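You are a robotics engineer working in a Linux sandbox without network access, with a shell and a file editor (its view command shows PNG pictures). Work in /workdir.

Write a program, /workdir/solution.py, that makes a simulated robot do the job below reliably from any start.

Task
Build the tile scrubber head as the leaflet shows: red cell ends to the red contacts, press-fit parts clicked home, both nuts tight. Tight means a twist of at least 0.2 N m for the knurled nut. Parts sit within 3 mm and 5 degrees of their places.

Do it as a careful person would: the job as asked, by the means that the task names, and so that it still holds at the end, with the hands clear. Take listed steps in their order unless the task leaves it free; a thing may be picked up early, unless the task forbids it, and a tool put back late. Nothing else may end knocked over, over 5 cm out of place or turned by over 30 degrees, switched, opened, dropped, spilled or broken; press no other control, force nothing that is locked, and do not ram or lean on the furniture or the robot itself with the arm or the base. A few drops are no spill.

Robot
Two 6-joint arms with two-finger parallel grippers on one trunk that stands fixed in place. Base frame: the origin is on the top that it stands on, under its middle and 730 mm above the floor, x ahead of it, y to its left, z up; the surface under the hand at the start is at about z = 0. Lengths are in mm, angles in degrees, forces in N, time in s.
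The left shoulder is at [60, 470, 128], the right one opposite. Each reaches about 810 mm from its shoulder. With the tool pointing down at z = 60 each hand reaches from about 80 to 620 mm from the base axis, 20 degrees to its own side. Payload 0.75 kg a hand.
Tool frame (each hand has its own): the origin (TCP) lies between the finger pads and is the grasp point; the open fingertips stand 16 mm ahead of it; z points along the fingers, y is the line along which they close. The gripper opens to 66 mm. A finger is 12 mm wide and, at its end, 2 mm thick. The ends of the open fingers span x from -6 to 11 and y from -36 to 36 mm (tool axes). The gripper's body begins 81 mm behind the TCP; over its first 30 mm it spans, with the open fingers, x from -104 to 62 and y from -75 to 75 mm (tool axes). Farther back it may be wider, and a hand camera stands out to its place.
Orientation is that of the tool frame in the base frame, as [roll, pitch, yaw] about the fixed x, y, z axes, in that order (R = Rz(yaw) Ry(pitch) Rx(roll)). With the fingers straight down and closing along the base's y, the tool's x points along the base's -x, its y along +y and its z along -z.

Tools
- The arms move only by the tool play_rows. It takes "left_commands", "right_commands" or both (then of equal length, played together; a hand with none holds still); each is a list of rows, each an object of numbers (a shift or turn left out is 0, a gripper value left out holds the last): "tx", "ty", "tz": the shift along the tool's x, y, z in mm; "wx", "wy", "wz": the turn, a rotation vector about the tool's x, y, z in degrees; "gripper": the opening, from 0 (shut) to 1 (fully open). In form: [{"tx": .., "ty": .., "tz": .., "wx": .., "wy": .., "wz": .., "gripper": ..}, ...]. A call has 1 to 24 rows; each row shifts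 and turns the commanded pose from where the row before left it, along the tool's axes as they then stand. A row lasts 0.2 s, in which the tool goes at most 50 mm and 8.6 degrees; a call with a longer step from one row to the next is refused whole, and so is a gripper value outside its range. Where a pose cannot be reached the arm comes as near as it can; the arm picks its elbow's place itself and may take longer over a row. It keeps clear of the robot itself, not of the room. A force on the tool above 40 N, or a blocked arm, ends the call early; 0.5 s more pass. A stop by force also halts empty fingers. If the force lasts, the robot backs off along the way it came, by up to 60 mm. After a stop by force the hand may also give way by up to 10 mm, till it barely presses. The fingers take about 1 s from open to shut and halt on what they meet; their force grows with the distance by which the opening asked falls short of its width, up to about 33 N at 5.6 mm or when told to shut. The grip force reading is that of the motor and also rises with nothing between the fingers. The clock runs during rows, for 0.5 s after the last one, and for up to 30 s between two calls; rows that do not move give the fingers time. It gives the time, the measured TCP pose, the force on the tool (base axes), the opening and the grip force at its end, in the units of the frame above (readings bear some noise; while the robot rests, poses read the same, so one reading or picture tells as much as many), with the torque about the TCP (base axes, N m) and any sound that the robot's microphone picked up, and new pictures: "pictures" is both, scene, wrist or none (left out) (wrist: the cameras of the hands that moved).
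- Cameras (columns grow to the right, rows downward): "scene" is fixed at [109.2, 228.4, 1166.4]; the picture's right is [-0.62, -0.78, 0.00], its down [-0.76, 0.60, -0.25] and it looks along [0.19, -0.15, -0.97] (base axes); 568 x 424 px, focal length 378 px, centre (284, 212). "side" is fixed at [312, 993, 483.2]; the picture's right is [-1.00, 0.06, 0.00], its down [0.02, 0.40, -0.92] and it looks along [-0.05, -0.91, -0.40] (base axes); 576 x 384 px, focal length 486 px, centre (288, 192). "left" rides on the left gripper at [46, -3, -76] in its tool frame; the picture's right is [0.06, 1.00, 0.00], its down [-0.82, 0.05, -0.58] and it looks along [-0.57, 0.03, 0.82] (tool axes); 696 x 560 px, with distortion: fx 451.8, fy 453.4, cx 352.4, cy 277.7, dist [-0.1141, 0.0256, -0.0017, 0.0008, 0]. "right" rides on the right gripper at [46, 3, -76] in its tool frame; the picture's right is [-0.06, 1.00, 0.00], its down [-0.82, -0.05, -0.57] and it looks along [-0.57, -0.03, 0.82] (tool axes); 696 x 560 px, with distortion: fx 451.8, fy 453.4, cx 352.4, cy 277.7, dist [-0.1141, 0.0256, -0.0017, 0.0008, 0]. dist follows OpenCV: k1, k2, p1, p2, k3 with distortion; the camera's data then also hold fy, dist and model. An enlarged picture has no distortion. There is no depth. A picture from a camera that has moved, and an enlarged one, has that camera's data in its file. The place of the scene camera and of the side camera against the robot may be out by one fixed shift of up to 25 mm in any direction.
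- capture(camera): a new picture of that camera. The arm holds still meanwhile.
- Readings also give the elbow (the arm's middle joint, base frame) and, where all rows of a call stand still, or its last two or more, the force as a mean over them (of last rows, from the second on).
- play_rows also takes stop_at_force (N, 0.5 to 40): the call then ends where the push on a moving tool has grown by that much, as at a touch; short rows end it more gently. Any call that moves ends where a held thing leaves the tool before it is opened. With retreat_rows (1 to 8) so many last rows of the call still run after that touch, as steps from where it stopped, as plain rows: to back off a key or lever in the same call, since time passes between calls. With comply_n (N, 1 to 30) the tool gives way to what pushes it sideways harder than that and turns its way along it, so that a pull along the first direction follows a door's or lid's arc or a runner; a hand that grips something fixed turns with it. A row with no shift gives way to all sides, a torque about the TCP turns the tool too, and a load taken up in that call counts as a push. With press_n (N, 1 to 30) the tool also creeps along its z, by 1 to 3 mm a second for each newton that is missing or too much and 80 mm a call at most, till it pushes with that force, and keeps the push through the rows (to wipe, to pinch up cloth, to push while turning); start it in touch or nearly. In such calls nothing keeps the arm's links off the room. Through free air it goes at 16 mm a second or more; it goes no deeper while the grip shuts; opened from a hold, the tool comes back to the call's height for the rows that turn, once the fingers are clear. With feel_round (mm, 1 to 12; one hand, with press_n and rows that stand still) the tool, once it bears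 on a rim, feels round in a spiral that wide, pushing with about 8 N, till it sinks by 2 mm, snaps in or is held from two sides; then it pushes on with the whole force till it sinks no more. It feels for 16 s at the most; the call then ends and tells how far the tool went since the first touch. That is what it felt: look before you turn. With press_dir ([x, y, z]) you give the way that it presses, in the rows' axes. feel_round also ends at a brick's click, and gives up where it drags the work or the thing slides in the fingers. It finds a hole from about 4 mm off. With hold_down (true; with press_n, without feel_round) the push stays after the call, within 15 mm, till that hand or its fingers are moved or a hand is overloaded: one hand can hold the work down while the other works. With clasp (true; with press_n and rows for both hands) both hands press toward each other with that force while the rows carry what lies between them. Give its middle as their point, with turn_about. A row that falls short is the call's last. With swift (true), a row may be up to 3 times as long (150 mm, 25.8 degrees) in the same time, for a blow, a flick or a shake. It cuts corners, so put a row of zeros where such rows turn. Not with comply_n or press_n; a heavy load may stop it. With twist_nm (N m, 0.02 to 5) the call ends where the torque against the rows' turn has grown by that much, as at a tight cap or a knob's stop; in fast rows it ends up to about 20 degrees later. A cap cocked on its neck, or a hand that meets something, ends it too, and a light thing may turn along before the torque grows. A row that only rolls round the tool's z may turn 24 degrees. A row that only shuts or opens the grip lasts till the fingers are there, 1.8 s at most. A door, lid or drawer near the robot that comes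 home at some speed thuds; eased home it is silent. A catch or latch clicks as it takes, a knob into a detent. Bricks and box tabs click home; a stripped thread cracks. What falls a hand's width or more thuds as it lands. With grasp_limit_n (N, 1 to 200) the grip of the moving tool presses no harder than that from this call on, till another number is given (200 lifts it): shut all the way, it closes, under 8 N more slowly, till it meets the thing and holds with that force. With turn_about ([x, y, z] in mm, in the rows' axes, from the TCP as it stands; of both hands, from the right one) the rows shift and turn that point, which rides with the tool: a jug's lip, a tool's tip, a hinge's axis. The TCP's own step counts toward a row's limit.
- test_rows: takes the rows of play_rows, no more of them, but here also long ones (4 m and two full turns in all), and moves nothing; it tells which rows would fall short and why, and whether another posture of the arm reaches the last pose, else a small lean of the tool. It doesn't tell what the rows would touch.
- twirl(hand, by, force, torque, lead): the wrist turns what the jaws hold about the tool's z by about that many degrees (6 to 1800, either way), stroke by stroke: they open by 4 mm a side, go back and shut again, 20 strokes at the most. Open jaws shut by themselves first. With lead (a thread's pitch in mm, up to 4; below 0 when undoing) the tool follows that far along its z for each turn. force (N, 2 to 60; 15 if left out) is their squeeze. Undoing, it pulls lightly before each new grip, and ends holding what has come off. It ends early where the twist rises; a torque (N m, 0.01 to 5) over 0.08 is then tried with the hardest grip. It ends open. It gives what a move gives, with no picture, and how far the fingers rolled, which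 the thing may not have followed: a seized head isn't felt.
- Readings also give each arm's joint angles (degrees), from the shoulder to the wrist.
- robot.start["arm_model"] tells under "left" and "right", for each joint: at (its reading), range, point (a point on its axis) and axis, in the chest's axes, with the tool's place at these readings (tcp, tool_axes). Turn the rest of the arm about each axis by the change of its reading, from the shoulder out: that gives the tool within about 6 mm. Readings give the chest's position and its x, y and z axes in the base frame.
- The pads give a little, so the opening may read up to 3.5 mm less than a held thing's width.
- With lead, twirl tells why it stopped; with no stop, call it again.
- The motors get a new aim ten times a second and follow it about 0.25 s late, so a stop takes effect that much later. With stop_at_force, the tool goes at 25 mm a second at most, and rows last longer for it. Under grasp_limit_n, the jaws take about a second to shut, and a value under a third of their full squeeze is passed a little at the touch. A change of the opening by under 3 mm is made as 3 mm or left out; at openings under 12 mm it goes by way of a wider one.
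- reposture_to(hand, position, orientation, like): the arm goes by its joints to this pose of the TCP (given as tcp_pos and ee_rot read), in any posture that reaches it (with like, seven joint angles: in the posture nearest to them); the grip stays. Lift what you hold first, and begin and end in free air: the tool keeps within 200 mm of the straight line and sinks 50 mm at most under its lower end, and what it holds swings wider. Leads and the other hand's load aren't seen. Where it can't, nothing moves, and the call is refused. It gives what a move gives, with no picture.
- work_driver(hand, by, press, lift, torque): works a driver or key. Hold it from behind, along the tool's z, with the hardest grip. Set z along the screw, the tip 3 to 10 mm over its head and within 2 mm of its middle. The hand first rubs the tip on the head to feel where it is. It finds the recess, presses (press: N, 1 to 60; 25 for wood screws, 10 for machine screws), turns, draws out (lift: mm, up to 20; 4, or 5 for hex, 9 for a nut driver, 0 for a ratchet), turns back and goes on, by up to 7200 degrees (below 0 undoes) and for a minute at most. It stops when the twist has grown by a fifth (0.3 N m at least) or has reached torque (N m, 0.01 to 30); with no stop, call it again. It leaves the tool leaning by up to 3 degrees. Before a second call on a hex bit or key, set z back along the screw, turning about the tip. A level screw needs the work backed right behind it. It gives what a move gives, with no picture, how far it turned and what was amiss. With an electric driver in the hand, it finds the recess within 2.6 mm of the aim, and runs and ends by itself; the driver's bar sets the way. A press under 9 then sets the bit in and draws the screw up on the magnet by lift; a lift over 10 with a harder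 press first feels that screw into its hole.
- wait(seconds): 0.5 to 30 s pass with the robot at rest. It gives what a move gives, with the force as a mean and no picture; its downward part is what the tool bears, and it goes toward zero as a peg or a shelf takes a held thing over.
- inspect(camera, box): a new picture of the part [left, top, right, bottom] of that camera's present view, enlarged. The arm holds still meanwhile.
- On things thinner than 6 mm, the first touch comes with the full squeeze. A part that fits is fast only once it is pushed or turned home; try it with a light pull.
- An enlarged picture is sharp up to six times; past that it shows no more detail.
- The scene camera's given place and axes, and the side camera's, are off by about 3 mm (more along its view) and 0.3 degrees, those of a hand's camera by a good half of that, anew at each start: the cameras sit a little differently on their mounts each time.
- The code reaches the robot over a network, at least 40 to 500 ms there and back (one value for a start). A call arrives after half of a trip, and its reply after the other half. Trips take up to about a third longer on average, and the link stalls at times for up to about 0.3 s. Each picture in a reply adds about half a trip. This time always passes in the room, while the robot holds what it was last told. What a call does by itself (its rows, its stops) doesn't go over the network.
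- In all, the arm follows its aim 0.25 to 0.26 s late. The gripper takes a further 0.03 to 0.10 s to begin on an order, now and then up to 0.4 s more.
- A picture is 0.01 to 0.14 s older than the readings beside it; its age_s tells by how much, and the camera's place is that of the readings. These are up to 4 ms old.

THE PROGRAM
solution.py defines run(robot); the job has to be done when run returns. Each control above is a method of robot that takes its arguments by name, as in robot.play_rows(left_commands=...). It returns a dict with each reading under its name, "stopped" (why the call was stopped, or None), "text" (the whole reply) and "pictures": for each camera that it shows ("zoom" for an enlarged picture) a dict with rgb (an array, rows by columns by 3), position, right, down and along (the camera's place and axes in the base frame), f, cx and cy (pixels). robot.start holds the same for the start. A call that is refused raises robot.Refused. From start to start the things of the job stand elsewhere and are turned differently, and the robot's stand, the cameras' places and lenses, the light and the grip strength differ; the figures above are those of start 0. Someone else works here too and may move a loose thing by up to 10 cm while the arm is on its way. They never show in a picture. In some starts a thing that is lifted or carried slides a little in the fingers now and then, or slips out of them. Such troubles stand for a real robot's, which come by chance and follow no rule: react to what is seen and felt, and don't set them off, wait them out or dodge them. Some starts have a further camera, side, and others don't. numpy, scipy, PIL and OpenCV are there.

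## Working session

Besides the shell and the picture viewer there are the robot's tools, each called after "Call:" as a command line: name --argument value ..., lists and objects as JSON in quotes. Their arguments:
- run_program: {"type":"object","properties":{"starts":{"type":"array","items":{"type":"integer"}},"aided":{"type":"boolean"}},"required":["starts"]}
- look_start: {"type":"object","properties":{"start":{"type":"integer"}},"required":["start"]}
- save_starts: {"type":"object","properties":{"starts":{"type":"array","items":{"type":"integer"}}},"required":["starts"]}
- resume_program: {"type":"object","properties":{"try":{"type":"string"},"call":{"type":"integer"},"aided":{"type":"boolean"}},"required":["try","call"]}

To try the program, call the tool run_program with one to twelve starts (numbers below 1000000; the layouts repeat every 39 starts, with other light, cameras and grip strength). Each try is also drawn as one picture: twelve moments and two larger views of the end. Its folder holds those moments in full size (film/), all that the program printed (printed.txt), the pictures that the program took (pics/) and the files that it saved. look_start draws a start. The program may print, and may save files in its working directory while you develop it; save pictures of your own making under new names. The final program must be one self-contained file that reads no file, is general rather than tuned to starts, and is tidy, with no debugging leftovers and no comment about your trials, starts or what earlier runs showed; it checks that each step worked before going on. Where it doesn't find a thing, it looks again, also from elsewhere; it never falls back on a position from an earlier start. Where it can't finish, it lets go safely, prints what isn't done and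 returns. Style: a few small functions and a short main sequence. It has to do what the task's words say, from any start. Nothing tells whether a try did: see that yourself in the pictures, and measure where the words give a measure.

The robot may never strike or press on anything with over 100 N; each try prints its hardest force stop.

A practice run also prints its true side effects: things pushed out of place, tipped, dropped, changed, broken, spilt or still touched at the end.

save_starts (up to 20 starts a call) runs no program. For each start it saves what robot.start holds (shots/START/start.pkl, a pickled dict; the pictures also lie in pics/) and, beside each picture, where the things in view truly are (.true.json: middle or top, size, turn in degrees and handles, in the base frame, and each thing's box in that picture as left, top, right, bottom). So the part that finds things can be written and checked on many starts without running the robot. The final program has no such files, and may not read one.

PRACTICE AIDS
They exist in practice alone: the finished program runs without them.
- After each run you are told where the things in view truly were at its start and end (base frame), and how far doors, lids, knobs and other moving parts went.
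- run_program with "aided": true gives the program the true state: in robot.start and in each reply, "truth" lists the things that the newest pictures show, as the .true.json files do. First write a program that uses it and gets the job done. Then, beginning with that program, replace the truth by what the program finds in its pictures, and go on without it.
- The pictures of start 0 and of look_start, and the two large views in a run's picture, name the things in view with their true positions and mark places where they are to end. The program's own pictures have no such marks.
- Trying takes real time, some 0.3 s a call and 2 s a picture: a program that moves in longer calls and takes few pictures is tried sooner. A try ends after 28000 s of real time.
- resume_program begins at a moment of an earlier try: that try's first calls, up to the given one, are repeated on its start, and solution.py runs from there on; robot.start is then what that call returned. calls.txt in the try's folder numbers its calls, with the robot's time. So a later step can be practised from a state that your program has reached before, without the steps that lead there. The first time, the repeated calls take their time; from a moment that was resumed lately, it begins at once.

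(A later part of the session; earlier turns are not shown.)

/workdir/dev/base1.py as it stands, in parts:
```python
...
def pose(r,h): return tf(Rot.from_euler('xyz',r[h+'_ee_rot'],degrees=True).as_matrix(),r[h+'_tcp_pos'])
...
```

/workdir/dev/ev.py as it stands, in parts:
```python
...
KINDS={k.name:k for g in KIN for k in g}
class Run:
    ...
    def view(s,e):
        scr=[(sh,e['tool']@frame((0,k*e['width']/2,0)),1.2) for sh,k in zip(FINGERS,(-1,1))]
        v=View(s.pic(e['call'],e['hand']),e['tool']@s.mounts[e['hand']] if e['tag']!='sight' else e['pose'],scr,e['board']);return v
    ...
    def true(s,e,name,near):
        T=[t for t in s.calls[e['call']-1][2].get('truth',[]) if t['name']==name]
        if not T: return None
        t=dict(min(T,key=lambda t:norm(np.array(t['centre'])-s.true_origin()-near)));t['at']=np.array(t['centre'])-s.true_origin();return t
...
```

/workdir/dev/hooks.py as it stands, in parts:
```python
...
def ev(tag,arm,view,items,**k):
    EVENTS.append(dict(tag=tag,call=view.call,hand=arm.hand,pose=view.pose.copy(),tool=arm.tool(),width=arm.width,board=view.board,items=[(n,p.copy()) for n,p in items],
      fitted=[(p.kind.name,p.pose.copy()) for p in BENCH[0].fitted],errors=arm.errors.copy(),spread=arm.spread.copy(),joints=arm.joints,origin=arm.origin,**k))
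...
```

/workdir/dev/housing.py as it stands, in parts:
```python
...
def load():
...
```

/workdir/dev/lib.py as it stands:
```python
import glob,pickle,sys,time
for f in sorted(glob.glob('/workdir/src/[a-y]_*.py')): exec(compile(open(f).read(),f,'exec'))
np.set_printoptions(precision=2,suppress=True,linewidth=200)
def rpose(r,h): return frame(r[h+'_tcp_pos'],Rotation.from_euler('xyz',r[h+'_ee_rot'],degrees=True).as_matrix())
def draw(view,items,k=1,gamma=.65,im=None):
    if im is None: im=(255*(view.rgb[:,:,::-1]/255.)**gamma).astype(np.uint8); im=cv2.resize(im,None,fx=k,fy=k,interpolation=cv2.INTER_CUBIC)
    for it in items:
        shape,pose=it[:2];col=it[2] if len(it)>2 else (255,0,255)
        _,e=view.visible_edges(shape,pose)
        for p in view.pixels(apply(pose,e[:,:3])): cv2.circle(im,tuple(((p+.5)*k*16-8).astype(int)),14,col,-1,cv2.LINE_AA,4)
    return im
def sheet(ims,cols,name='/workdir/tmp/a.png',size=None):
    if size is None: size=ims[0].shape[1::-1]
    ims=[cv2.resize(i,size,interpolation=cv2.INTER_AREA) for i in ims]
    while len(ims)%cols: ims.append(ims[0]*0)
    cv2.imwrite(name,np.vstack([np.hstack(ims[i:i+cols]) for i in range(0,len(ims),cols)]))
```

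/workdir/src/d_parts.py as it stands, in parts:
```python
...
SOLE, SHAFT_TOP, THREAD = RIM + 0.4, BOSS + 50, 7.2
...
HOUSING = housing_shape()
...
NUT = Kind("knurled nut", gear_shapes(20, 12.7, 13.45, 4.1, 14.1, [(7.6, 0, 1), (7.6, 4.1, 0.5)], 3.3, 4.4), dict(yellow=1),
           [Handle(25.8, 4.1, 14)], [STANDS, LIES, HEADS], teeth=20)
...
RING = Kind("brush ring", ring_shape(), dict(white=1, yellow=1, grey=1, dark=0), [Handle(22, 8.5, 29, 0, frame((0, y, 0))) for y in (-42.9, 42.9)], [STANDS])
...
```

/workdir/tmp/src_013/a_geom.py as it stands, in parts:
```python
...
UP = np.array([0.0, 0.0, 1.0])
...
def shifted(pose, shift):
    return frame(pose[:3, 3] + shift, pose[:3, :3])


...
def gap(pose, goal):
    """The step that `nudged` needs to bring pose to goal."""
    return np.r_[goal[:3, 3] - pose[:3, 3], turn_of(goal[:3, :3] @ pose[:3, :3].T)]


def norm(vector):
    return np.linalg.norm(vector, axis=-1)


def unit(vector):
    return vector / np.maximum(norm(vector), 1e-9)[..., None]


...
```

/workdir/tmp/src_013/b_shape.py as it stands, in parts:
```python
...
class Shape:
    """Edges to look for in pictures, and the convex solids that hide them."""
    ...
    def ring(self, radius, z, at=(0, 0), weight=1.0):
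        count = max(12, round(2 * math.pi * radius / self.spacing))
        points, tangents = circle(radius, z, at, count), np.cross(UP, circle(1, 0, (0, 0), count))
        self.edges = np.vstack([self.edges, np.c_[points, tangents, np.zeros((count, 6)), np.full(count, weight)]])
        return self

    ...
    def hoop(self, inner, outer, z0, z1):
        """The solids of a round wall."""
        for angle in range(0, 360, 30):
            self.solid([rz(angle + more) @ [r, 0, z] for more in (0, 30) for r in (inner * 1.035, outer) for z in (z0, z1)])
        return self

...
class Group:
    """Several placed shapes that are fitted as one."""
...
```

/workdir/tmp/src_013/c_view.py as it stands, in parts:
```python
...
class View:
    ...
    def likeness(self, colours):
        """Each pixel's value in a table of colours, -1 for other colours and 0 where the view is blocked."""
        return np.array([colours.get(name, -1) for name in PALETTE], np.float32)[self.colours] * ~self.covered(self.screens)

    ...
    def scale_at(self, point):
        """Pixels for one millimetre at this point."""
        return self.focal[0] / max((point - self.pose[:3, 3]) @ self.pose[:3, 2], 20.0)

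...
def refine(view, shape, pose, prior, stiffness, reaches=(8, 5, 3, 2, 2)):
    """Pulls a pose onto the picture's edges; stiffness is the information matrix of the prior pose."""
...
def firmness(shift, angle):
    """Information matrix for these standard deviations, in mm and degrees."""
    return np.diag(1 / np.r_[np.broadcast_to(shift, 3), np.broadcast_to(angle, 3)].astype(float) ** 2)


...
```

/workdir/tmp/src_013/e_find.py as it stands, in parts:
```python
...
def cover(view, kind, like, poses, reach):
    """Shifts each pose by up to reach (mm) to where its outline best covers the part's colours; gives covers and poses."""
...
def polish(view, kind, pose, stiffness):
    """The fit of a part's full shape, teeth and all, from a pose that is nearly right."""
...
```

```bash
cd /workdir; cat src/b_shape.py | sed -n 1,140p | cut -c1-180; sed -n 100,220p src/c_view.py | cut -c1-200
```

```text
# ---------------------------------------------------------------- shapes

class Shape:
    """Edges to look for in pictures, and the convex solids that hide them."""

    def __init__(self, spacing=1.5):
        self.spacing = spacing
        self.edges = np.zeros((0, 13))  # point, tangent, two face normals, weight
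        self.cones, self.solids = [], []

    def line(self, start, end, normals=(0,) * 6, weight=1.0):
        start, end = np.asarray(start, float), np.asarray(end, float)
        count = max(1, round(norm(end - start) / self.spacing))
        points = start + (np.arange(count)[:, None] + 0.5) / count * (end - start)
        rest = np.tile(np.r_[unit(end - start), normals, weight], (count, 1))
        self.edges = np.vstack([self.edges, np.c_[points, rest]])
        return self

    def outline(self, corners, z, weight=1.0):
        for start, end in zip(corners, np.roll(corners, -1, axis=0)):
            self.line([*start, z], [*end, z], weight=weight)
        return self

    def ring(self, radius, z, at=(0, 0), weight=1.0):
        count = max(12, round(2 * math.pi * radius / self.spacing))
        points, tangents = circle(radius, z, at, count), np.cross(UP, circle(1, 0, (0, 0), count))
        self.edges = np.vstack([self.edges, np.c_[points, tangents, np.zeros((count, 6)), np.full(count, weight)]])
        return self

    def solid(self, corners):
        self.solids.append(np.asarray(corners, float))
        return self

    def turned(self, profile, at=(0, 0)):
        """A round body; profile lists (radius, z, weight of the ring there) from the bottom up."""
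        for radius, z, weight in profile:
            if weight:
                self.ring(radius, z, at, weight)
        for (r0, z0, _), (r1, z1, _) in zip(profile, profile[1:]):
            if z1 > z0:
                self.solid(np.vstack([circle(r0, z0, at, 16), circle(r1, z1, at, 16)]))
            if z1 > z0 + 1.8:
                self.cones.append((*at, r0, z0, r1, z1))
        return self

    def block(self, size, z0, z1, at=(0, 0), foot=1.0):
        corners = rectangle(size, at)
        self.outline(corners, z1)
        if foot:
            self.outline(corners, z0, foot)
        for corner in corners:
            self.line([*corner, z0], [*corner, z1])
        return self.solid([[*corner, z] for corner in corners for z in (z0, z1)])

    def hoop(self, inner, outer, z0, z1):
        """The solids of a round wall."""
        for angle in range(0, 360, 30):
            self.solid([rz(angle + more) @ [r, 0, z] for more in (0, 30) for r in (inner * 1.035, outer) for z in (z0, z1)])
        return self

    def gear(self, teeth, root, tip, z0, z1, land=0.15, base=0.36):
        """A toothed disc; land and base are a tooth's half widths at tip and root, in pitches."""
        angles = (np.arange(teeth)[:, None] + [-base, -land, land, base]).ravel() * 2 * math.pi / teeth
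        corners = np.c_[np.cos(angles), np.sin(angles)] * np.tile([root, tip, tip, root], teeth)[:, None]
        for start, end in zip(corners, np.roll(corners, -1, axis=0)):
            outward = unit(np.cross([*(end - start), 0], UP))
            for z, cap in ((z0, -UP), (z1, UP)):
                self.line([*start, z], [*end, z], np.r_[outward, cap], 0.5)
        for corner in corners[1::4] + corners[2::4]:
            self.line([*corner / 2, z0 + 1], [*corner / 2, z1 - 1], np.r_[unit(corner), 0, unit(corner), 0], 0.1)
        middle = 0.7 * root + 0.3 * tip
        return self.solid(np.vstack([circle(middle, z0, (0, 0), 16), circle(middle, z1, (0, 0), 16)]))

    def planes(self):
        """The faces of all solids, and the index at which each solid's faces start."""
        faces = [np.unique(ConvexHull(solid).equations.round(4), axis=0) for solid in self.solids]
        return np.vstack(faces).astype(np.float32), np.cumsum([0] + [len(f) for f in faces[:-1]])

    def depth_of(self, points):
        """How deep each point lies in the solids; negative outside."""
        planes, starts = self.planes
        return -np.maximum.reduceat(points @ planes[:, :3].T + planes[:, 3], starts, axis=-1).min(axis=-1)

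    def hides(self, eye, points, margin=-0.3):
        """Which points lie behind the solids, grown by margin, as seen from eye."""
        planes, starts = self.planes
        at_eye = planes[:, :3] @ eye.astype(np.float32) + planes[:, 3] - margin
        slope = (points - eye).astype(np.float32) @ planes[:, :3].T
        slope[slope == 0] = 1e-6
        crossing = -at_eye / slope
        enter = np.maximum.reduceat(np.where(slope < 0, crossing, 0), starts, axis=1)
        leave = np.minimum.reduceat(np.where(slope > 0, crossing, 1), starts, axis=1)
        return (enter < np.minimum(leave, 1)).any(axis=1)

    def candidates(self, eye):
        """Points, tangents and weights of all edges and of the round bodies' outlines from eye."""
        found = [self.edges[:, [0, 1, 2, 3, 4, 5, 12]]]
        for x, y, r0, z0, r1, z1 in self.cones:
            off = eye[:2] - (x, y)
            radius_at_eye = r0 + (r1 - r0) * (eye[2] - z0) / (z1 - z0)
            spread = math.acos(np.clip(radius_at_eye / max(norm(off), 1e-6), -1, 1))
            count = max(1, round((z1 - z0) / self.spacing))
            for angle in math.atan2(off[1], off[0]) + np.array([spread, -spread]):
                start, end = (np.array([x + r * math.cos(angle), y + r * math.sin(angle), z]) for r, z in ((r0, z0), (r1, z1)))
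                points = start + (np.arange(count)[:, None] + 0.5) / count * (end - start)
                found.append(np.c_[points, np.tile(np.r_[unit(end - start), 0.3 < spread < 2.8], (count, 1))])
        found = np.vstack(found)
        sight = eye - self.edges[:, :3]
        facing = np.maximum((sight * self.edges[:, 6:9]).sum(1), (sight * self.edges[:, 9:12]).sum(1))
        found[:len(facing), 6] *= facing >= 0
        return found


class Group:
    """Several placed shapes that are fitted as one."""

    def __init__(self, pieces):
        self.pieces, self.spacing = pieces, 2.5
        self.solids = [apply(pose, solid) for shape, pose in pieces for solid in shape.solids]

    def hides(self, eye, points, margin=-0.3):
        hidden = np.zeros(len(points), bool)
        for shape, pose in self.pieces:
            back = inv(pose)
            hidden[~hidden] = shape.hides(apply(back, eye), apply(back, points[~hidden]), margin)
        return hidden

    def candidates(self, eye):
        found = [(shape.candidates(apply(inv(pose), eye)), pose) for shape, pose in self.pieces]
        return np.vstack([np.c_[apply(pose, e[:, :3]), e[:, 3:6] @ pose[:3, :3].T, e[:, 6]] for e, pose in found])


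def circle(radius, z, at, count):
    angles = np.arange(count) * 2 * math.pi / count
    return np.c_[at[0] + radius * np.cos(angles), at[1] + radius * np.sin(angles), np.full(count, float(z))]


def rectangle(size, at=(0, 0)):
    return np.array([[-1, -1], [1, -1], [1, 1], [-1, 1]]) * np.asarray(size) / 2 + at
        skew = np.stack([2 * p1 * x * y + p2 * (square + 2 * x * x), p1 * (square + 2 * y * y) + 2 * p2 * x * y], -1)
        return (flat * (1 + k1 * square + k2 * square ** 2)[..., None] + skew) * self.focal + self.centre

    def on_plane(self, pixels, z):
        """Where the rays through these pixels meet the level plane at height z."""
        flat = cv2.undistortPoints(((np.reshape(pixels, (-1, 1, 2)) - self.centre) / self.focal), np.eye(3), self.distortion)
        rays = np.c_[flat[:, 0], np.ones(len(flat))] @ self.pose[:3, :3].T
        return self.pose[:3, 3] + rays * ((z - self.pose[2, 3]) / np.minimum(rays[:, 2], -0.05))[:, None]

    def scale_at(self, point):
        """Pixels for one millimetre at this point."""
        return self.focal[0] / max((point - self.pose[:3, 3]) @ self.pose[:3, 2], 20.0)

    def shows(self, points, border=4):
        pixels = self.pixels(points)
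        inside = ((pixels > border) & (pixels < self.size - 1 - border)).all(axis=1)
        for shape, pose, margin in self.screens:
            back = inv(pose)
            inside[inside] = ~shape.hides(apply(back, self.pose[:3, 3]), apply(back, points[inside]), margin)
        return inside

    def visible_edges(self, shape, pose):
        """Indices, and point, tangent and weight, of the shape's edge samples that the camera sees."""
        eye = apply(inv(pose), self.pose[:3, 3])
        edges = shape.candidates(eye)
        endwise = np.abs((unit(eye - edges[:, :3]) * edges[:, 3:6]).sum(1)) > 0.94
        index = np.flatnonzero((edges[:, 6] > 0) & ~endwise)
        index = index[self.shows(apply(pose, edges[index, :3]))]
        index = index[~shape.hides(eye, edges[index, :3])]
        return index, edges[index]

    def trace(self, edges, pose):
        """World points, pixels and picture normals of edge samples."""
        points = apply(pose, edges[:, :3])
        pixels = self.pixels(points)
        along = unit(self.pixels(points + 0.2 * edges[:, 3:6] @ pose[:3, :3].T) - pixels)
        return points, pixels, along[:, ::-1] * [1, -1]

    def strength(self, pixels, normals, slopes=None):
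        """From 0 to 1, how clear an edge with these normals lies at these pixels (samples x offsets)."""
        grid = pixels.astype(np.float32)
        gx, gy = (cv2.remap(s, grid, None, cv2.INTER_LINEAR) for s in slopes or self.slopes)
        nx, ny = normals[:, 0, None, None].astype(np.float32), normals[:, 1, None, None].astype(np.float32)
        across, along = norm(gx * nx + gy * ny), norm(gx * ny - gy * nx)
        clear = np.maximum(across - 0.9 * along - 0.5 * self.grain, 0)
        return clear / (clear + 0.02 + self.grain)

    def match(self, pixels, normals, reach):
        """Offset along each normal to the best edge within reach, and that edge's strength."""
        offsets = np.arange(-math.ceil(reach) - 1, math.ceil(reach) + 1.1, 0.5 if reach < 6 else 1.0)
        profile = self.strength(pixels[:, None] + offsets[:, None] * normals[:, None], normals)
        before, middle, after = profile[:, :-2], profile[:, 1:-1], profile[:, 2:]
        peaks = middle * ((middle >= before) & (middle > after))
        best = np.argmax(peaks * np.exp(-0.5 * (offsets[1:-1] / (0.6 * reach)) ** 2), axis=1)
        before, middle, after, peak = (a[np.arange(len(best)), best] for a in (before, middle, after, peaks))
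        vertex = np.clip(0.5 * (before - after) / np.minimum(before - 2 * middle + after, -1e-6), -0.5, 0.5)
        return offsets[1:-1][best] + vertex * (offsets[1] - offsets[0]), peak

    def pull(self, points, normals, pivot):
        """How far each edge sample moves along its normal for each unit of a `nudged` step about pivot."""
        pixels = self.pixels(points)
        shift = np.stack([((self.pixels(points + 0.1 * axis) - pixels) * normals).sum(1) * 10 for axis in np.eye(3)], 1)
        return np.c_[shift, np.radians(np.cross(points - pivot, shift))]


def fill(canvas, pixels, value):
    cv2.fillConvexPoly(canvas, cv2.convexHull((pixels * 8).astype(np.int32)), value, shift=3)


def camera_pose(picture):
    axes = np.column_stack([picture["right"], picture["down"], picture["along"]])
    return frame(picture["position"], Rotation.from_matrix(axes).as_matrix())


class Fit:
    """A shape's pose in a picture, the share and the length (mm) of its edges that agree, and their information matrix."""

    def __init__(self, pose, score=0.0, evidence=-1e3, information=np.zeros((6, 6))):
        self.pose, self.score, self.evidence, self.information = pose, score, evidence, information


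def refine(view, shape, pose, prior, stiffness, reaches=(8, 5, 3, 2, 2)):
    """Pulls a pose onto the picture's edges; stiffness is the information matrix of the prior pose."""
    for reach in reaches:
        _, edges = view.visible_edges(shape, pose)
        if len(edges) < 12:
            return Fit(pose)
        points, pixels, normals = view.trace(edges, pose)
        offsets, strength = view.match(pixels, normals, reach)
        pull, step, off = view.pull(points, normals, pose[:3, 3]), np.zeros(6), gap(prior, pose)
        for width in (0.6 * reach, 0.4 * reach, 0.3 * reach):
            weight = edges[:, 6] * strength / (1 + ((offsets - pull @ step) / width) ** 2) ** 2
            information = (pull.T * weight) @ pull / max(1.0, 0.15 * reach ** 2)
            drive = (pull.T * weight) @ offsets / max(1.0, 0.15 * reach ** 2)
            step = np.linalg.solve(information + stiffness, drive - stiffness @ off)
        pose = nudged(pose, step)
    agreement = strength * np.exp(-0.5 * ((offsets - pull @ step) / 1.2) ** 2)
    cell = max(2.0, shape.spacing * view.scale_at(pose[:3, 3]))
    _, index, crowd = np.unique((pixels // cell) @ [1, 4096], return_inverse=True, return_counts=True)
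    evidence = ((agreement - 0.25) / crowd[index]).sum() * cell / view.scale_at(pose[:3, 3])
    return Fit(pose, float(np.average(agreement, weights=edges[:, 6])), evidence, information)


def firmness(shift, angle):
    """Information matrix for these standard deviations, in mm and degrees."""
    return np.diag(1 / np.r_[np.broadcast_to(shift, 3), np.broadcast_to(angle, 3)].astype(float) ** 2)


def best_shifts(view, shape, pose, reach, stride, count=1):
    """Scores and pixel shifts of the best places for the shape's edges within reach pixels."""
    _, edges = view.visible_edges(shape, pose)
    if len(edges) < 12:
        return []
    edges = edges[::max(1, len(edges) // 150)]
    _, pixels, normals = view.trace(edges, pose)
    steps = np.arange(-(reach // stride), reach // stride + 1) * stride
    shifts = np.stack(np.meshgrid(steps, steps), -1).reshape(-1, 2)
    scores = edges[:, 6] @ view.strength(pixels[:, None] + shifts, normals, view.blurred(stride)) / edges[:, 6].sum()
    table = scores.reshape(len(steps), -1).astype(np.float32)
    peaks = np.flatnonzero(table == cv2.dilate(table, np.ones((3, 3))))
    return [(scores[i], shifts[i]) for i in peaks[np.argsort(-scores[peaks])][:count]]
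```

```bash
cd /workdir; sed -n 1,99p src/c_view.py | cut -c1-200; cat > tmp/ringfit.py <<'E'
__name__='x'
exec(open('/workdir/dev/ev.py').read())
cases=[('014:11',[481,490,493,495,507,522,524]),('014:12',[454,455,469,477,504,505]),('014:19',[406,409,410,426,439,441])]
ims=[]
for name,calls in cases:
    R=Run(name)
    for c in calls:
        e=[e for e in R.events if e['call']==c and e['tag'] in('hold','seated')][-1];v=R.view(e);p=e['items'][0][1].copy()
        p[2,3]=SOLE+11.6+(0.6 if e['tag']=='hold' else 0)
        f=refine(v,RING.shape,p,p,firmness((1,1,.01),(.3,.3,1)),(8,5,3,2))
        if c in(493,495,507,469,505,406): ims.append(cv2.resize(draw(v,[(RING.shape,f.pose)],k=2),(620,499),interpolation=cv2.INTER_AREA))
sheet(ims,3)
E
python3 tmp/ringfit.py
```

```text
# ---------------------------------------------------------------- pictures and model fits

TONES = np.array([[0.33, 0.33, 0.33], [1.3, -1.3, 0.0], [0.55, 0.55, -1.1]], np.float32)
PALETTE = {  # lightness, redness and yellowness, against the board's
    "board": [(0, 0, 0), (-0.6, 0.02, 0.05), (-0.3, 0.2, 0.05)],
    "table": [(0.1, -0.1, -0.21), (-0.25, -0.09, -0.18), (-0.7, -0.07, -0.14)],
    "grey": [(0.1, -0.24, -0.42), (-0.1, -0.24, -0.42)],
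    "dark": [(-0.35, -0.22, -0.39), (-0.7, -0.22, -0.39), (-1.2, -0.17, -0.3)],
    "white": [(0.15, -0.18, -0.3), (0.45, -0.19, -0.31), (0.5, -0.23, -0.4)],
    "yellow": [(0, 0.05, 0.55), (-0.1, 0.03, 1.0), (-0.7, 0.08, 0.55), (0.4, -0.05, 0.45)],
    "orange": [(-0.2, 0.54, 0.74), (-0.5, 0.62, 1.1), (0.1, 0.38, 0.4)],
    "red": [(-0.42, 1.09, 0.24), (0, 0.6, -0.05)],
    "green": [(-0.45, -1.1, -0.24), (-0.1, -0.8, -0.25)],
    "blue": [(-0.1, -0.65, -1.05), (0.3, -0.4, -0.75)],
    "teal": [(-0.2, -1.03, -0.76), (-0.8, -0.85, -0.6)],
}
TONE_STEP, TONE_CELLS = np.array([0.08, 0.025, 0.025], np.float32), np.array([41, 121, 121])


@functools.cache
def colour_table():
    """The index of the nearest palette colour for each cell of tones."""
    names = np.array([index for index, tones in enumerate(PALETTE.values()) for _ in tones], np.uint8)
    cells = (np.moveaxis(np.indices(TONE_CELLS), 0, -1) - TONE_CELLS // 2) * TONE_STEP
    weights = [0.3, 1, 1]
    return names[cKDTree(np.vstack(list(PALETTE.values())) * weights).query(cells * weights)[1]]


class View:
    """One picture with its camera's pose, the board's tone in that camera, and what stands in the way."""

    def __init__(self, picture, pose=None, screens=(), board=None):
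        self.rgb, self.screens, self.board = picture["rgb"], list(screens), board
        self.pose = camera_pose(picture) if pose is None else pose
        self.focal = np.array([picture["f"], picture.get("fy", picture["f"])])
        self.centre = np.array([picture["cx"], picture["cy"]]) - 0.5
        self.distortion = np.array(picture.get("dist", np.zeros(5)), float)
        self.size = np.array(self.rgb.shape[1::-1])
        self.tones = np.log(cv2.GaussianBlur(self.rgb.astype(np.float32), (0, 0), 0.9) + 14) @ TONES.T
        self.slopes = [cv2.Sobel(self.tones, cv2.CV_32F, x, 1 - x, scale=1 / 8) for x in (1, 0)]
        self.grain = float(np.median(norm(self.slopes[0][::4, ::4])))
        self._blurred = {}

    def move(self, correction):
        """Moves the camera, and the screens that ride with it."""
        self.pose = correction @ self.pose
        self.screens = [(shape, correction @ pose, margin) for shape, pose, margin in self.screens]

    def blurred(self, stride):
        """The slopes, spread so far that a search with this stride misses no edge."""
        if stride not in self._blurred:
            sigma = 0.5 * stride
            self._blurred[stride] = [cv2.GaussianBlur(s, (0, 0), sigma) * math.sqrt(1 + sigma) for s in self.slopes]
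        return self._blurred[stride]

    def tones_at(self, points):
        x, y = np.moveaxis(np.clip(self.pixels(points).round(), 0, self.size - 1).astype(int), -1, 0)
        return self.tones[y, x]

    def commonest_tone(self, points):
        """The commonest warm tone at these points."""
        tones = self.tones_at(points[self.shows(points)])
        kin = (norm((tones[:, None] - tones)[..., 1:]) < 0.05) & (tones[:, 2] > 0.15)
        return np.median(tones[kin[kin.sum(axis=1).argmax()]], axis=0)

    def colours(self):
        """Each pixel's index in the palette."""
        cells = np.clip((self.tones - self.board) / TONE_STEP + TONE_CELLS / 2, 0, TONE_CELLS - 1).astype(np.int16)
        return colour_table()[cells[..., 0], cells[..., 1], cells[..., 2]]

    def sharp(self):
        """1 where a pixel lies on a clear edge."""
        return np.float32(np.hypot(*(norm(slope) for slope in self.slopes)) > 0.02 + 3 * self.grain)

    def likeness(self, colours):
        """Each pixel's value in a table of colours, -1 for other colours and 0 where the view is blocked."""
        return np.array([colours.get(name, -1) for name in PALETTE], np.float32)[self.colours] * ~self.covered(self.screens)

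    def covered(self, pieces):
        """The pixels that these placed shapes take up."""
        mask = np.zeros(self.rgb.shape[:2], np.uint8)
        for shape, pose, *_ in pieces:
            for solid in shape.solids:
                fill(mask, self.pixels(apply(pose, solid)), 1)
        return mask > 0

    def colour_at(self, points, name):
        """How many more of these points are seen in this colour than in others."""
        x, y = self.pixels(points[self.shows(points)]).round().astype(int).T
        return np.where(self.colours[y, x] == list(PALETTE).index(name), 1, -1).sum()

    def pixels(self, points):
        local = apply(inv(self.pose), points)
        flat = local[..., :2] / np.maximum(local[..., 2:], 5.0)
        x, y = flat[..., 0], flat[..., 1]
        k1, k2, p1, p2, _ = self.distortion
        square = np.minimum(x * x + y * y, 2.0)
```

View /workdir/tmp/a.png

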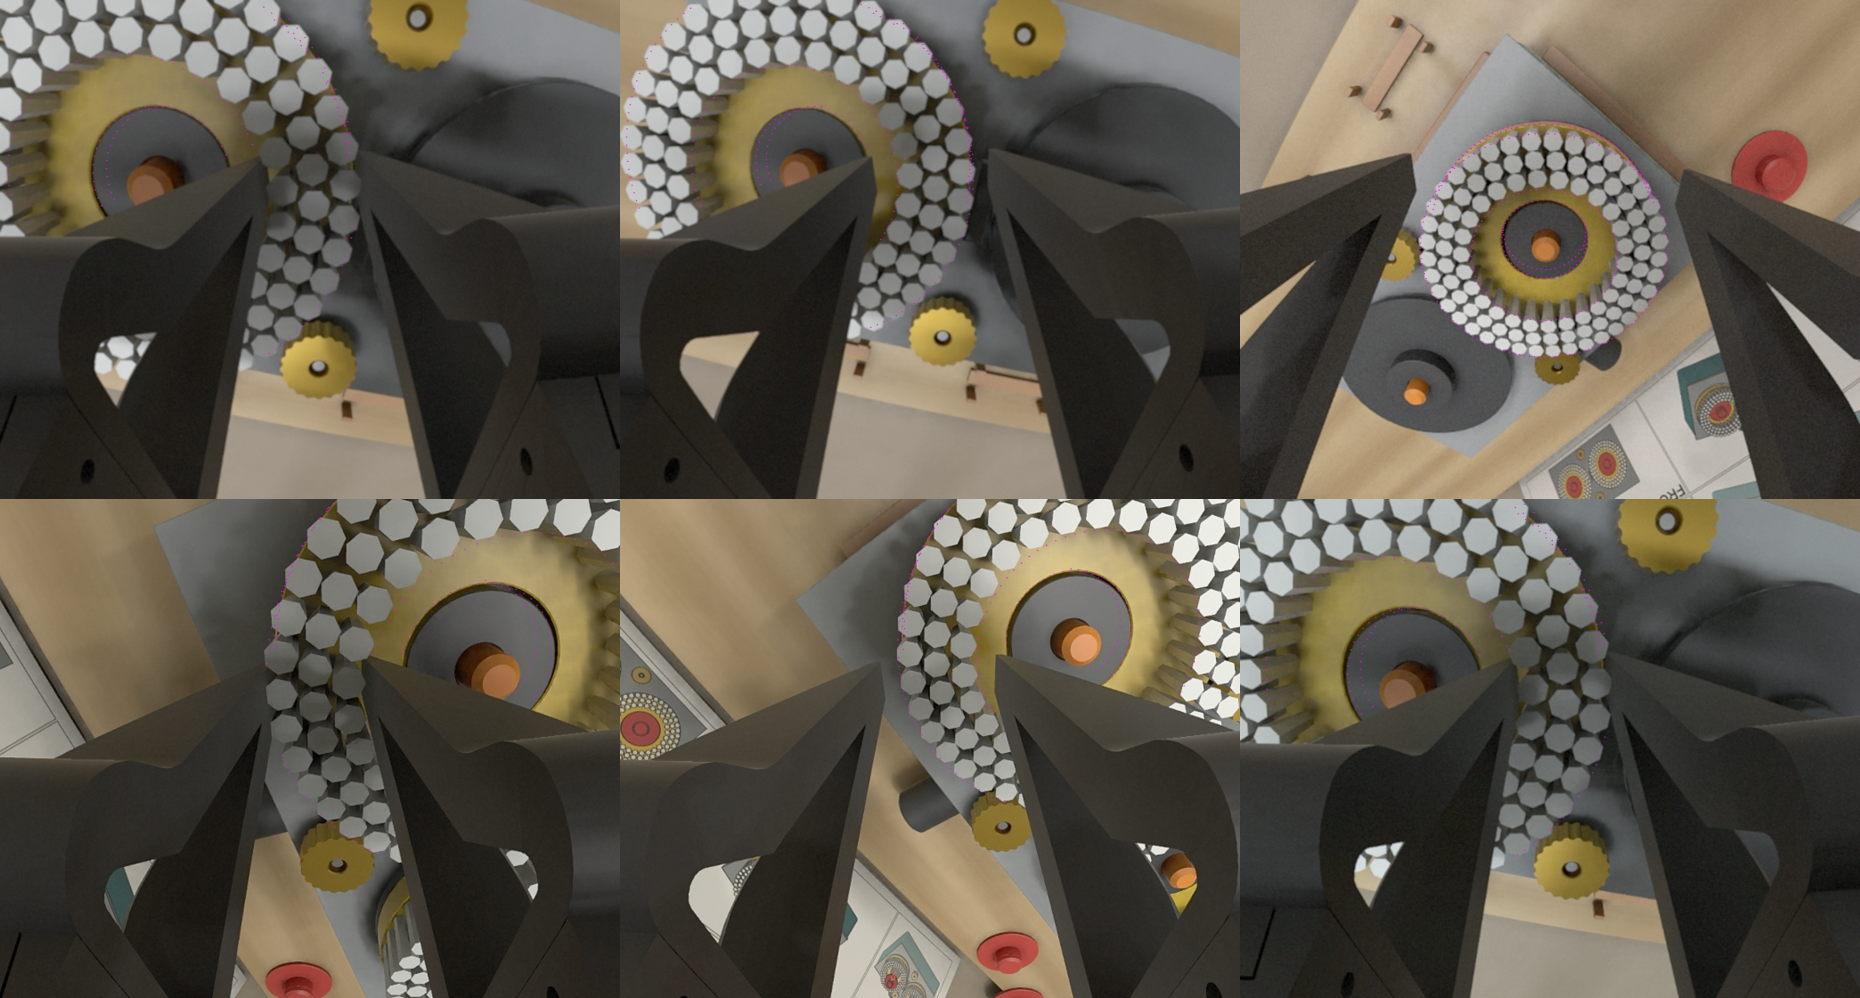

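```bash
cd /workdir; cat > tmp/ringfit.py <<'E'
__name__='x'
exec(open('/workdir/dev/ev.py').read())
cases=[('014:11',[481,490,493,495,507,522,524]),('014:12',[454,455,469,477,504,505]),('014:19',[406,409,410,426,439,441])]
D=[]
for name,calls in cases:
    R=Run(name)
    for c in calls:
        e=[e for e in R.events if e['call']==c and e['tag'] in('hold','seated')][-1];v=R.view(e);p=e['items'][0][1].copy()
        p[2,3]=SOLE+11.6+(0.6 if e['tag']=='hold' else 0);D.append((v,p))
def shp(ro,ri,zt,rh=20.55,w=.4):
    s=Shape(2.5).ring(54.4,0).ring(54.4,8.5,weight=.5).ring(rh,8.51).ring(rh,0).ring(ri,zt,weight=w).ring(ro,zt,weight=w)
    return s.hoop(rh,54.4,0,8.5).hoop(ri+.3,ro-.3,8.5,zt-.2)
for a in [(53.9,31.9,29),(54.4,31.9,29),(54.9,31.9,29),(53.9,31.9,30),(54.4,31.9,30),(54.4,31.4,30),(54.4,32.4,30),(53.9,31.9,31),(54.4,31.9,30,20.8),(54.4,31.9,30,20.3)]:
    s=shp(*a);F=[refine(v,s,p,p,firmness((1,1,3),(1.5,1.5,1)),(6,4,3,2,2)) for v,p in D];z=np.array([f.pose[2,3]-p[2,3] for f,(v,p) in zip(F,D)])
    print(a,'score %.3f ev %.1f dz %.2f sd %.2f'%(np.mean([f.score for f in F]),np.mean([f.evidence for f in F]),z.mean(),z.std()))
E
python3 tmp/ringfit.py; python3 - <<'E'
import json,glob
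for f in sorted(glob.glob('/workdir/shots/0/pics/*scene*.true.json'))[:1]:
    T=json.load(open(f));T=T if isinstance(T,list) else T.get('things',T)
    for t in T: print({k:t[k] for k in t if k in('name','size','centre','middle')})
E
```

```text
(53.9, 31.9, 29) score 0.441 ev 62.3 dz 1.56 sd 0.91
(54.4, 31.9, 29) score 0.438 ev 56.5 dz 1.29 sd 0.84
(54.9, 31.9, 29) score 0.427 ev 44.1 dz 1.09 sd 0.71
(53.9, 31.9, 30) score 0.420 ev 50.7 dz 1.24 sd 0.77
(54.4, 31.9, 30) score 0.419 ev 43.5 dz 0.99 sd 0.77
(54.4, 31.4, 30) score 0.414 ev 36.5 dz 1.26 sd 0.67
(54.4, 32.4, 30) score 0.417 ev 45.1 dz 0.87 sd 0.66
(53.9, 31.9, 31) score 0.407 ev 38.9 dz 1.06 sd 0.60
(54.4, 31.9, 30, 20.8) score 0.407 ev 43.8 dz 0.85 sd 0.91
(54.4, 31.9, 30, 20.3) score 0.408 ev 39.2 dz 0.87 sd 0.63
{'name': 'sole plate', 'centre': [266.0, 377.0, 29.0], 'size': [240.0, 146.0, 23.0]}
{'name': 'idler gear', 'centre': [455.0, 340.0, 25.0], 'size': [35.0, 35.0, 15.0]}
{'name': 'drive gear', 'centre': [458.0, 180.0, 42.0], 'size': [47.0, 47.0, 50.0]}
{'name': 'driving disc', 'centre': [325.0, -210.0, 25.0], 'size': [109.0, 109.0, 16.0]}
{'name': 'brush ring', 'centre': [475.0, -210.0, 32.0], 'size': [109.0, 109.0, 29.0]}
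{'name': 'idler gear', 'centre': [533.0, 254.0, 25.0], 'size': [35.0, 35.0, 15.0]}
{'name': 'drive gear', 'centre': [458.0, 263.0, 42.0], 'size': [47.0, 47.0, 50.0]}
{'name': 'driving disc', 'centre': [231.0, -373.0, 24.0], 'size': [109.0, 109.0, 16.0]}
{'name': 'brush ring', 'centre': [513.0, -366.0, 32.0], 'size': [109.0, 109.0, 29.0]}
{'name': 'motor', 'centre': [531.0, 352.0, 31.0], 'size': [28.0, 28.0, 45.0]}
{'name': 'pinion', 'centre': [507.0, 436.0, 25.0], 'size': [17.0, 17.0, 16.0]}
{'name': 'control module', 'centre': [536.0, 1.0, 30.0], 'size': [34.0, 22.0, 26.0]}
{'name': 'fuse', 'centre': [506.0, 177.0, 24.0], 'size': [20.0, 14.0, 26.0]}
{'name': 'battery cell', 'centre': [272.0, 65.0, 30.0], 'size': [65.0, 18.0, 18.0]}
{'name': 'knurled nut', 'centre': [393.0, 439.0, 24.0], 'size': [26.0, 26.0, 14.0]}
{'name': 'brush lock', 'centre': [376.0, 193.0, 25.0], 'size': [52.0, 52.0, 16.0]}
```

```bash
cd /workdir; cat > tmp/seen.py <<'E'
import sys,time
__name__='x'
exec(open('/workdir/dev/ev.py').read())
def old(v,K,poses):
    return max((polish(v,K,p,firmness((.5,.5,1.5),(2,2,1))) for p in poses),key=lambda f:f.evidence)
def new(v,K,poses):
    across=unit(np.cross(UP,poses[0][:3,3]-v.pose[:3,3]))
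    starts=[shifted(p,d*across) for p in poses for d in (-1.4,0,1.4)]
    reach=np.maximum(v.scale_at(poses[0][:3,3])*np.array([1.5,1.0]),2.5)
    st=firmness((.6,.6,1.5),(2,2,1))
    rough=sorted((refine(v,K.rough,p,p,st,reach) for p in starts),key=lambda f:-f.evidence)[:3]
    return max((polish(v,K,f.pose,st) for f in rough),key=lambda f:f.evidence)
def new2(v,K,poses):
    across=unit(np.cross(UP,poses[0][:3,3]-v.pose[:3,3]))
    st=firmness((.6,.6,1.5),(2,2,1))
    f=max((polish(v,K,shifted(p,d*across),st) for p in poses for d in (-1.3,0,1.3)),key=lambda f:f.evidence)
    return f
for name in sys.argv[1:]:
    R=Run(name)
    for e in R.events:
        if e['tag']!='seated': continue
        n,p=e['items'][0];K=KINDS[n];seat=e['seat']
        v=R.view(e);fing=list(v.screens)
        A=Group([(HOUSING,np.eye(4))]+[(KINDS[m].core,q) for m,q in e['fitted'] if not(m==n and norm(q[:2,3]-p[:2,3])<5)])
        v.screens=fing+[(A,np.eye(4),-.3)]
        hs=np.arange(-9,1,1.5) if K is NUT else np.arange(0,15,2.5)
        poses=[shifted(seat,h*UP) for h in hs];out=[];like=v.likeness(K.colours)
        for m in(old,new,new2):
            t=time.time();f=m(v,K,poses);t=time.time()-t;cv=cover(v,K,like,f.pose[None],1.)[0][0]
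            out.append('s%.2f e%3.0f c%.2f %s %.1fs'%(f.score,f.evidence,cv,np.round(gap(seat,f.pose)[:3],1),t))
            if m is old: s0=f.score
        if s0<.55: print(name,e['call'],n[-5:],' | '.join(out))
E
(python3 tmp/seen.py 014:8 014:10 014:11 014:14 > tmp/o1.txt &  python3 tmp/seen.py 014:16 014:17 014:18 014:19 > tmp/o2.txt; wait); cat tmp/o1.txt tmp/o2.txt | cut -c1-200 | head -70
```

```text
014:8 168  gear s0.54 e 76 c0.00 [ 0.1  0.2 -0. ] 0.7s | s0.54 e 77 c0.00 [ 0.2  0.2 -0.1] 0.9s | s0.54 e 78 c0.00 [ 0.2  0.1 -0.1] 3.5s
014:8 197  gear s0.55 e105 c0.00 [0.2 0.1 0. ] 1.5s | s0.54 e105 c0.00 [0.2 0.1 0. ] 1.0s | s0.55 e105 c0.00 [0.2 0.1 0. ] 2.8s
014:8 277 d nut s0.22 e -5 c0.01 [ 0.3  0.2 -7.3] 0.3s | s0.66 e 61 c0.01 [ 1.6  1.4 -6.8] 0.2s | s0.66 e 61 c0.01 [ 1.7  1.2 -6.6] 0.8s
014:10 125 motor s0.54 e 57 c0.00 [0.5 0.2 0.3] 0.3s | s0.54 e 57 c0.00 [0.6 0.2 0.3] 0.3s | s0.54 e 57 c0.00 [0.5 0.2 0.3] 0.5s
014:10 320 plate s0.24 e  1 c0.00 [-0.3  0.2 -1.3] 0.1s | s0.55 e 77 c0.00 [-1.   1.5  0.8] 0.1s | s0.36 e 30 c0.00 [0.3 1.4 2.7] 0.2s
014:10 387 d nut s0.45 e 22 c0.00 [ 0.2 -0.6 -6. ] 0.2s | s0.77 e 69 c0.00 [ 1.4 -0.8 -8.7] 0.2s | s0.77 e 69 c0.00 [ 1.4 -0.8 -8.7] 0.6s
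014:11 232  gear s0.54 e 76 c0.00 [ 0.   0.1 -0. ] 0.5s | s0.54 e 77 c0.00 [ 0.   0.1 -0. ] 0.4s | s0.54 e 76 c0.00 [ 0.   0.1 -0. ] 1.4s
014:11 301 plate s0.50 e 61 c0.00 [-0.7  0.1  2.6] 0.1s | s0.55 e 96 c0.00 [-1.6  1.1  1.7] 0.1s | s0.50 e 61 c0.00 [-0.7  0.1  2.5] 0.3s
014:11 453  disc s0.54 e 96 c0.00 [-0.5 -1.1  0.1] 0.1s | s0.55 e 98 c0.00 [-0.5 -1.2  0. ] 0.2s | s0.54 e 96 c0.00 [-0.5 -1.2  0.1] 0.3s
014:11 495  ring s0.32 e 27 c0.07 [-0.6  0.1  3.5] 0.1s | s0.43 e 46 c0.07 [-1.5  0.2  3.8] 0.2s | s0.35 e 41 c0.07 [-1.6 -0.2  3.2] 0.4s
014:11 507  ring s0.40 e 55 c0.00 [-0.9 -0.6 -0. ] 0.2s | s0.55 e192 c0.00 [-1.8 -1.1  0.1] 0.4s | s0.54 e188 c0.00 [-1.7 -1.   0.1] 0.7s
014:11 524  ring s0.54 e 72 c0.00 [ 0.2 -0.1  1.3] 0.1s | s0.53 e 72 c0.00 [ 0.2 -0.1  1.4] 0.2s | s0.54 e 71 c0.00 [ 0.2 -0.1  1.3] 0.4s
014:14 493 d nut s0.43 e 25 c0.01 [-0.3  0.3 -6.1] 0.3s | s0.69 e 68 c0.01 [ 0.3  1.  -7.5] 0.2s | s0.68 e 66 c0.01 [ 0.3  1.2 -7.5] 0.8s
014:16 170  gear s0.50 e106 c0.00 [0.  0.1 0.1] 1.5s | s0.50 e106 c0.00 [-0.   0.1  0. ] 0.7s | s0.50 e107 c0.00 [0.  0.1 0.1] 3.7s
014:17 235  gear s0.54 e 79 c0.00 [-0.2 -0.2  0.3] 0.2s | s0.54 e 80 c0.00 [-0.2 -0.3  0.2] 0.2s | s0.54 e 79 c0.00 [-0.2 -0.2  0.2] 0.6s
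014:17 250  gear s0.55 e 80 c0.00 [-0.   0.2  0.2] 0.4s | s0.55 e 81 c0.00 [-0.   0.2  0.2] 0.4s | s0.55 e 80 c0.00 [-0.   0.2  0.2] 1.4s
014:17 486 d nut s0.45 e 21 c0.00 [-0.6  0.1 -0.6] 0.2s | s0.67 e 56 c0.00 [-1.1  1.7 -3.6] 0.2s | s0.58 e 44 c0.00 [-1.2  1.  -2.6] 0.7s
014:17 490 d nut s0.40 e 17 c0.00 [-0.4  0.3 -2. ] 0.2s | s0.71 e 58 c0.00 [-1.2  1.  -4.6] 0.2s | s0.70 e 57 c0.00 [-1.2  1.  -4.6] 0.7s
014:17 492 d nut s0.44 e 20 c0.00 [-0.6 -0.1 -2.9] 0.2s | s0.69 e 57 c0.00 [-1.2  1.1 -5.4] 0.2s | s0.68 e 56 c0.00 [-1.2  1.  -5.3] 0.7s
014:18 150  gear s0.55 e 81 c0.00 [0.  0.1 0.2] 0.2s | s0.55 e 81 c0.00 [-0.   0.1  0.1] 0.2s | s0.55 e 81 c0.00 [-0.   0.1  0.2] 0.6s
014:18 163  gear s0.50 e 84 c0.00 [-0.1  0.3  0.4] 0.8s | s0.50 e 84 c0.00 [-0.1  0.2  0.3] 0.5s | s0.50 e 85 c0.00 [-0.1  0.2  0.2] 1.9s
014:18 269 d nut s0.51 e 38 c0.00 [-0.   0.6 -6.5] 0.3s | s0.73 e 73 c0.00 [ 0.8  1.5 -7.9] 0.2s | s0.73 e 74 c0.00 [ 0.8  1.4 -7.9] 0.8s
014:18 271 d nut s0.25 e  1 c0.00 [-0.   0.2 -7.7] 0.3s | s0.72 e 72 c0.00 [ 0.7  1.8 -8.3] 0.2s | s0.72 e 72 c0.00 [ 0.8  1.8 -8.3] 1.4s
014:19 167  gear s0.53 e 86 c0.00 [-0.1  0.1  0.1] 0.7s | s0.53 e 86 c0.00 [-0.1  0.1  0.1] 0.9s | s0.53 e 87 c0.00 [-0.1  0.1  0.1] 2.2s
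014:19 356 d nut s0.39 e 20 c0.02 [-0.2  0.4 -4.2] 0.3s | s0.71 e 71 c0.02 [ 1.2  1.3 -6.9] 0.2s | s0.71 e 74 c0.02 [ 1.2  1.3 -6.9] 0.8s
014:19 358 d nut s0.42 e 22 c0.01 [-0.2  0.5 -5. ] 0.3s | s0.72 e 72 c0.01 [ 1.   1.4 -7. ] 0.2s | s0.71 e 68 c0.01 [ 0.9  1.2 -7. ] 0.8s
014:19 394  disc s0.52 e 93 c0.00 [-0.  -1.1  1.2] 0.1s | s0.60 e122 c0.00 [ 0.  -1.5  1.1] 0.2s | s0.60 e120 c0.00 [-0.1 -1.5  1.1] 0.3s
014:19 410  ring s0.42 e 55 c0.07 [ 0.1 -0.   3.6] 0.1s | s0.43 e 68 c0.07 [0.4 0.2 3.1] 0.2s | s0.41 e 69 c0.07 [0.4 0.4 2.9] 0.4s
014:19 441  ring s0.45 e 68 c0.02 [1.2 0.6 1.6] 0.1s | s0.45 e 68 c0.02 [1.2 0.6 1.6] 0.2s | s0.45 e 68 c0.02 [1.2 0.6 1.6] 0.4s
```

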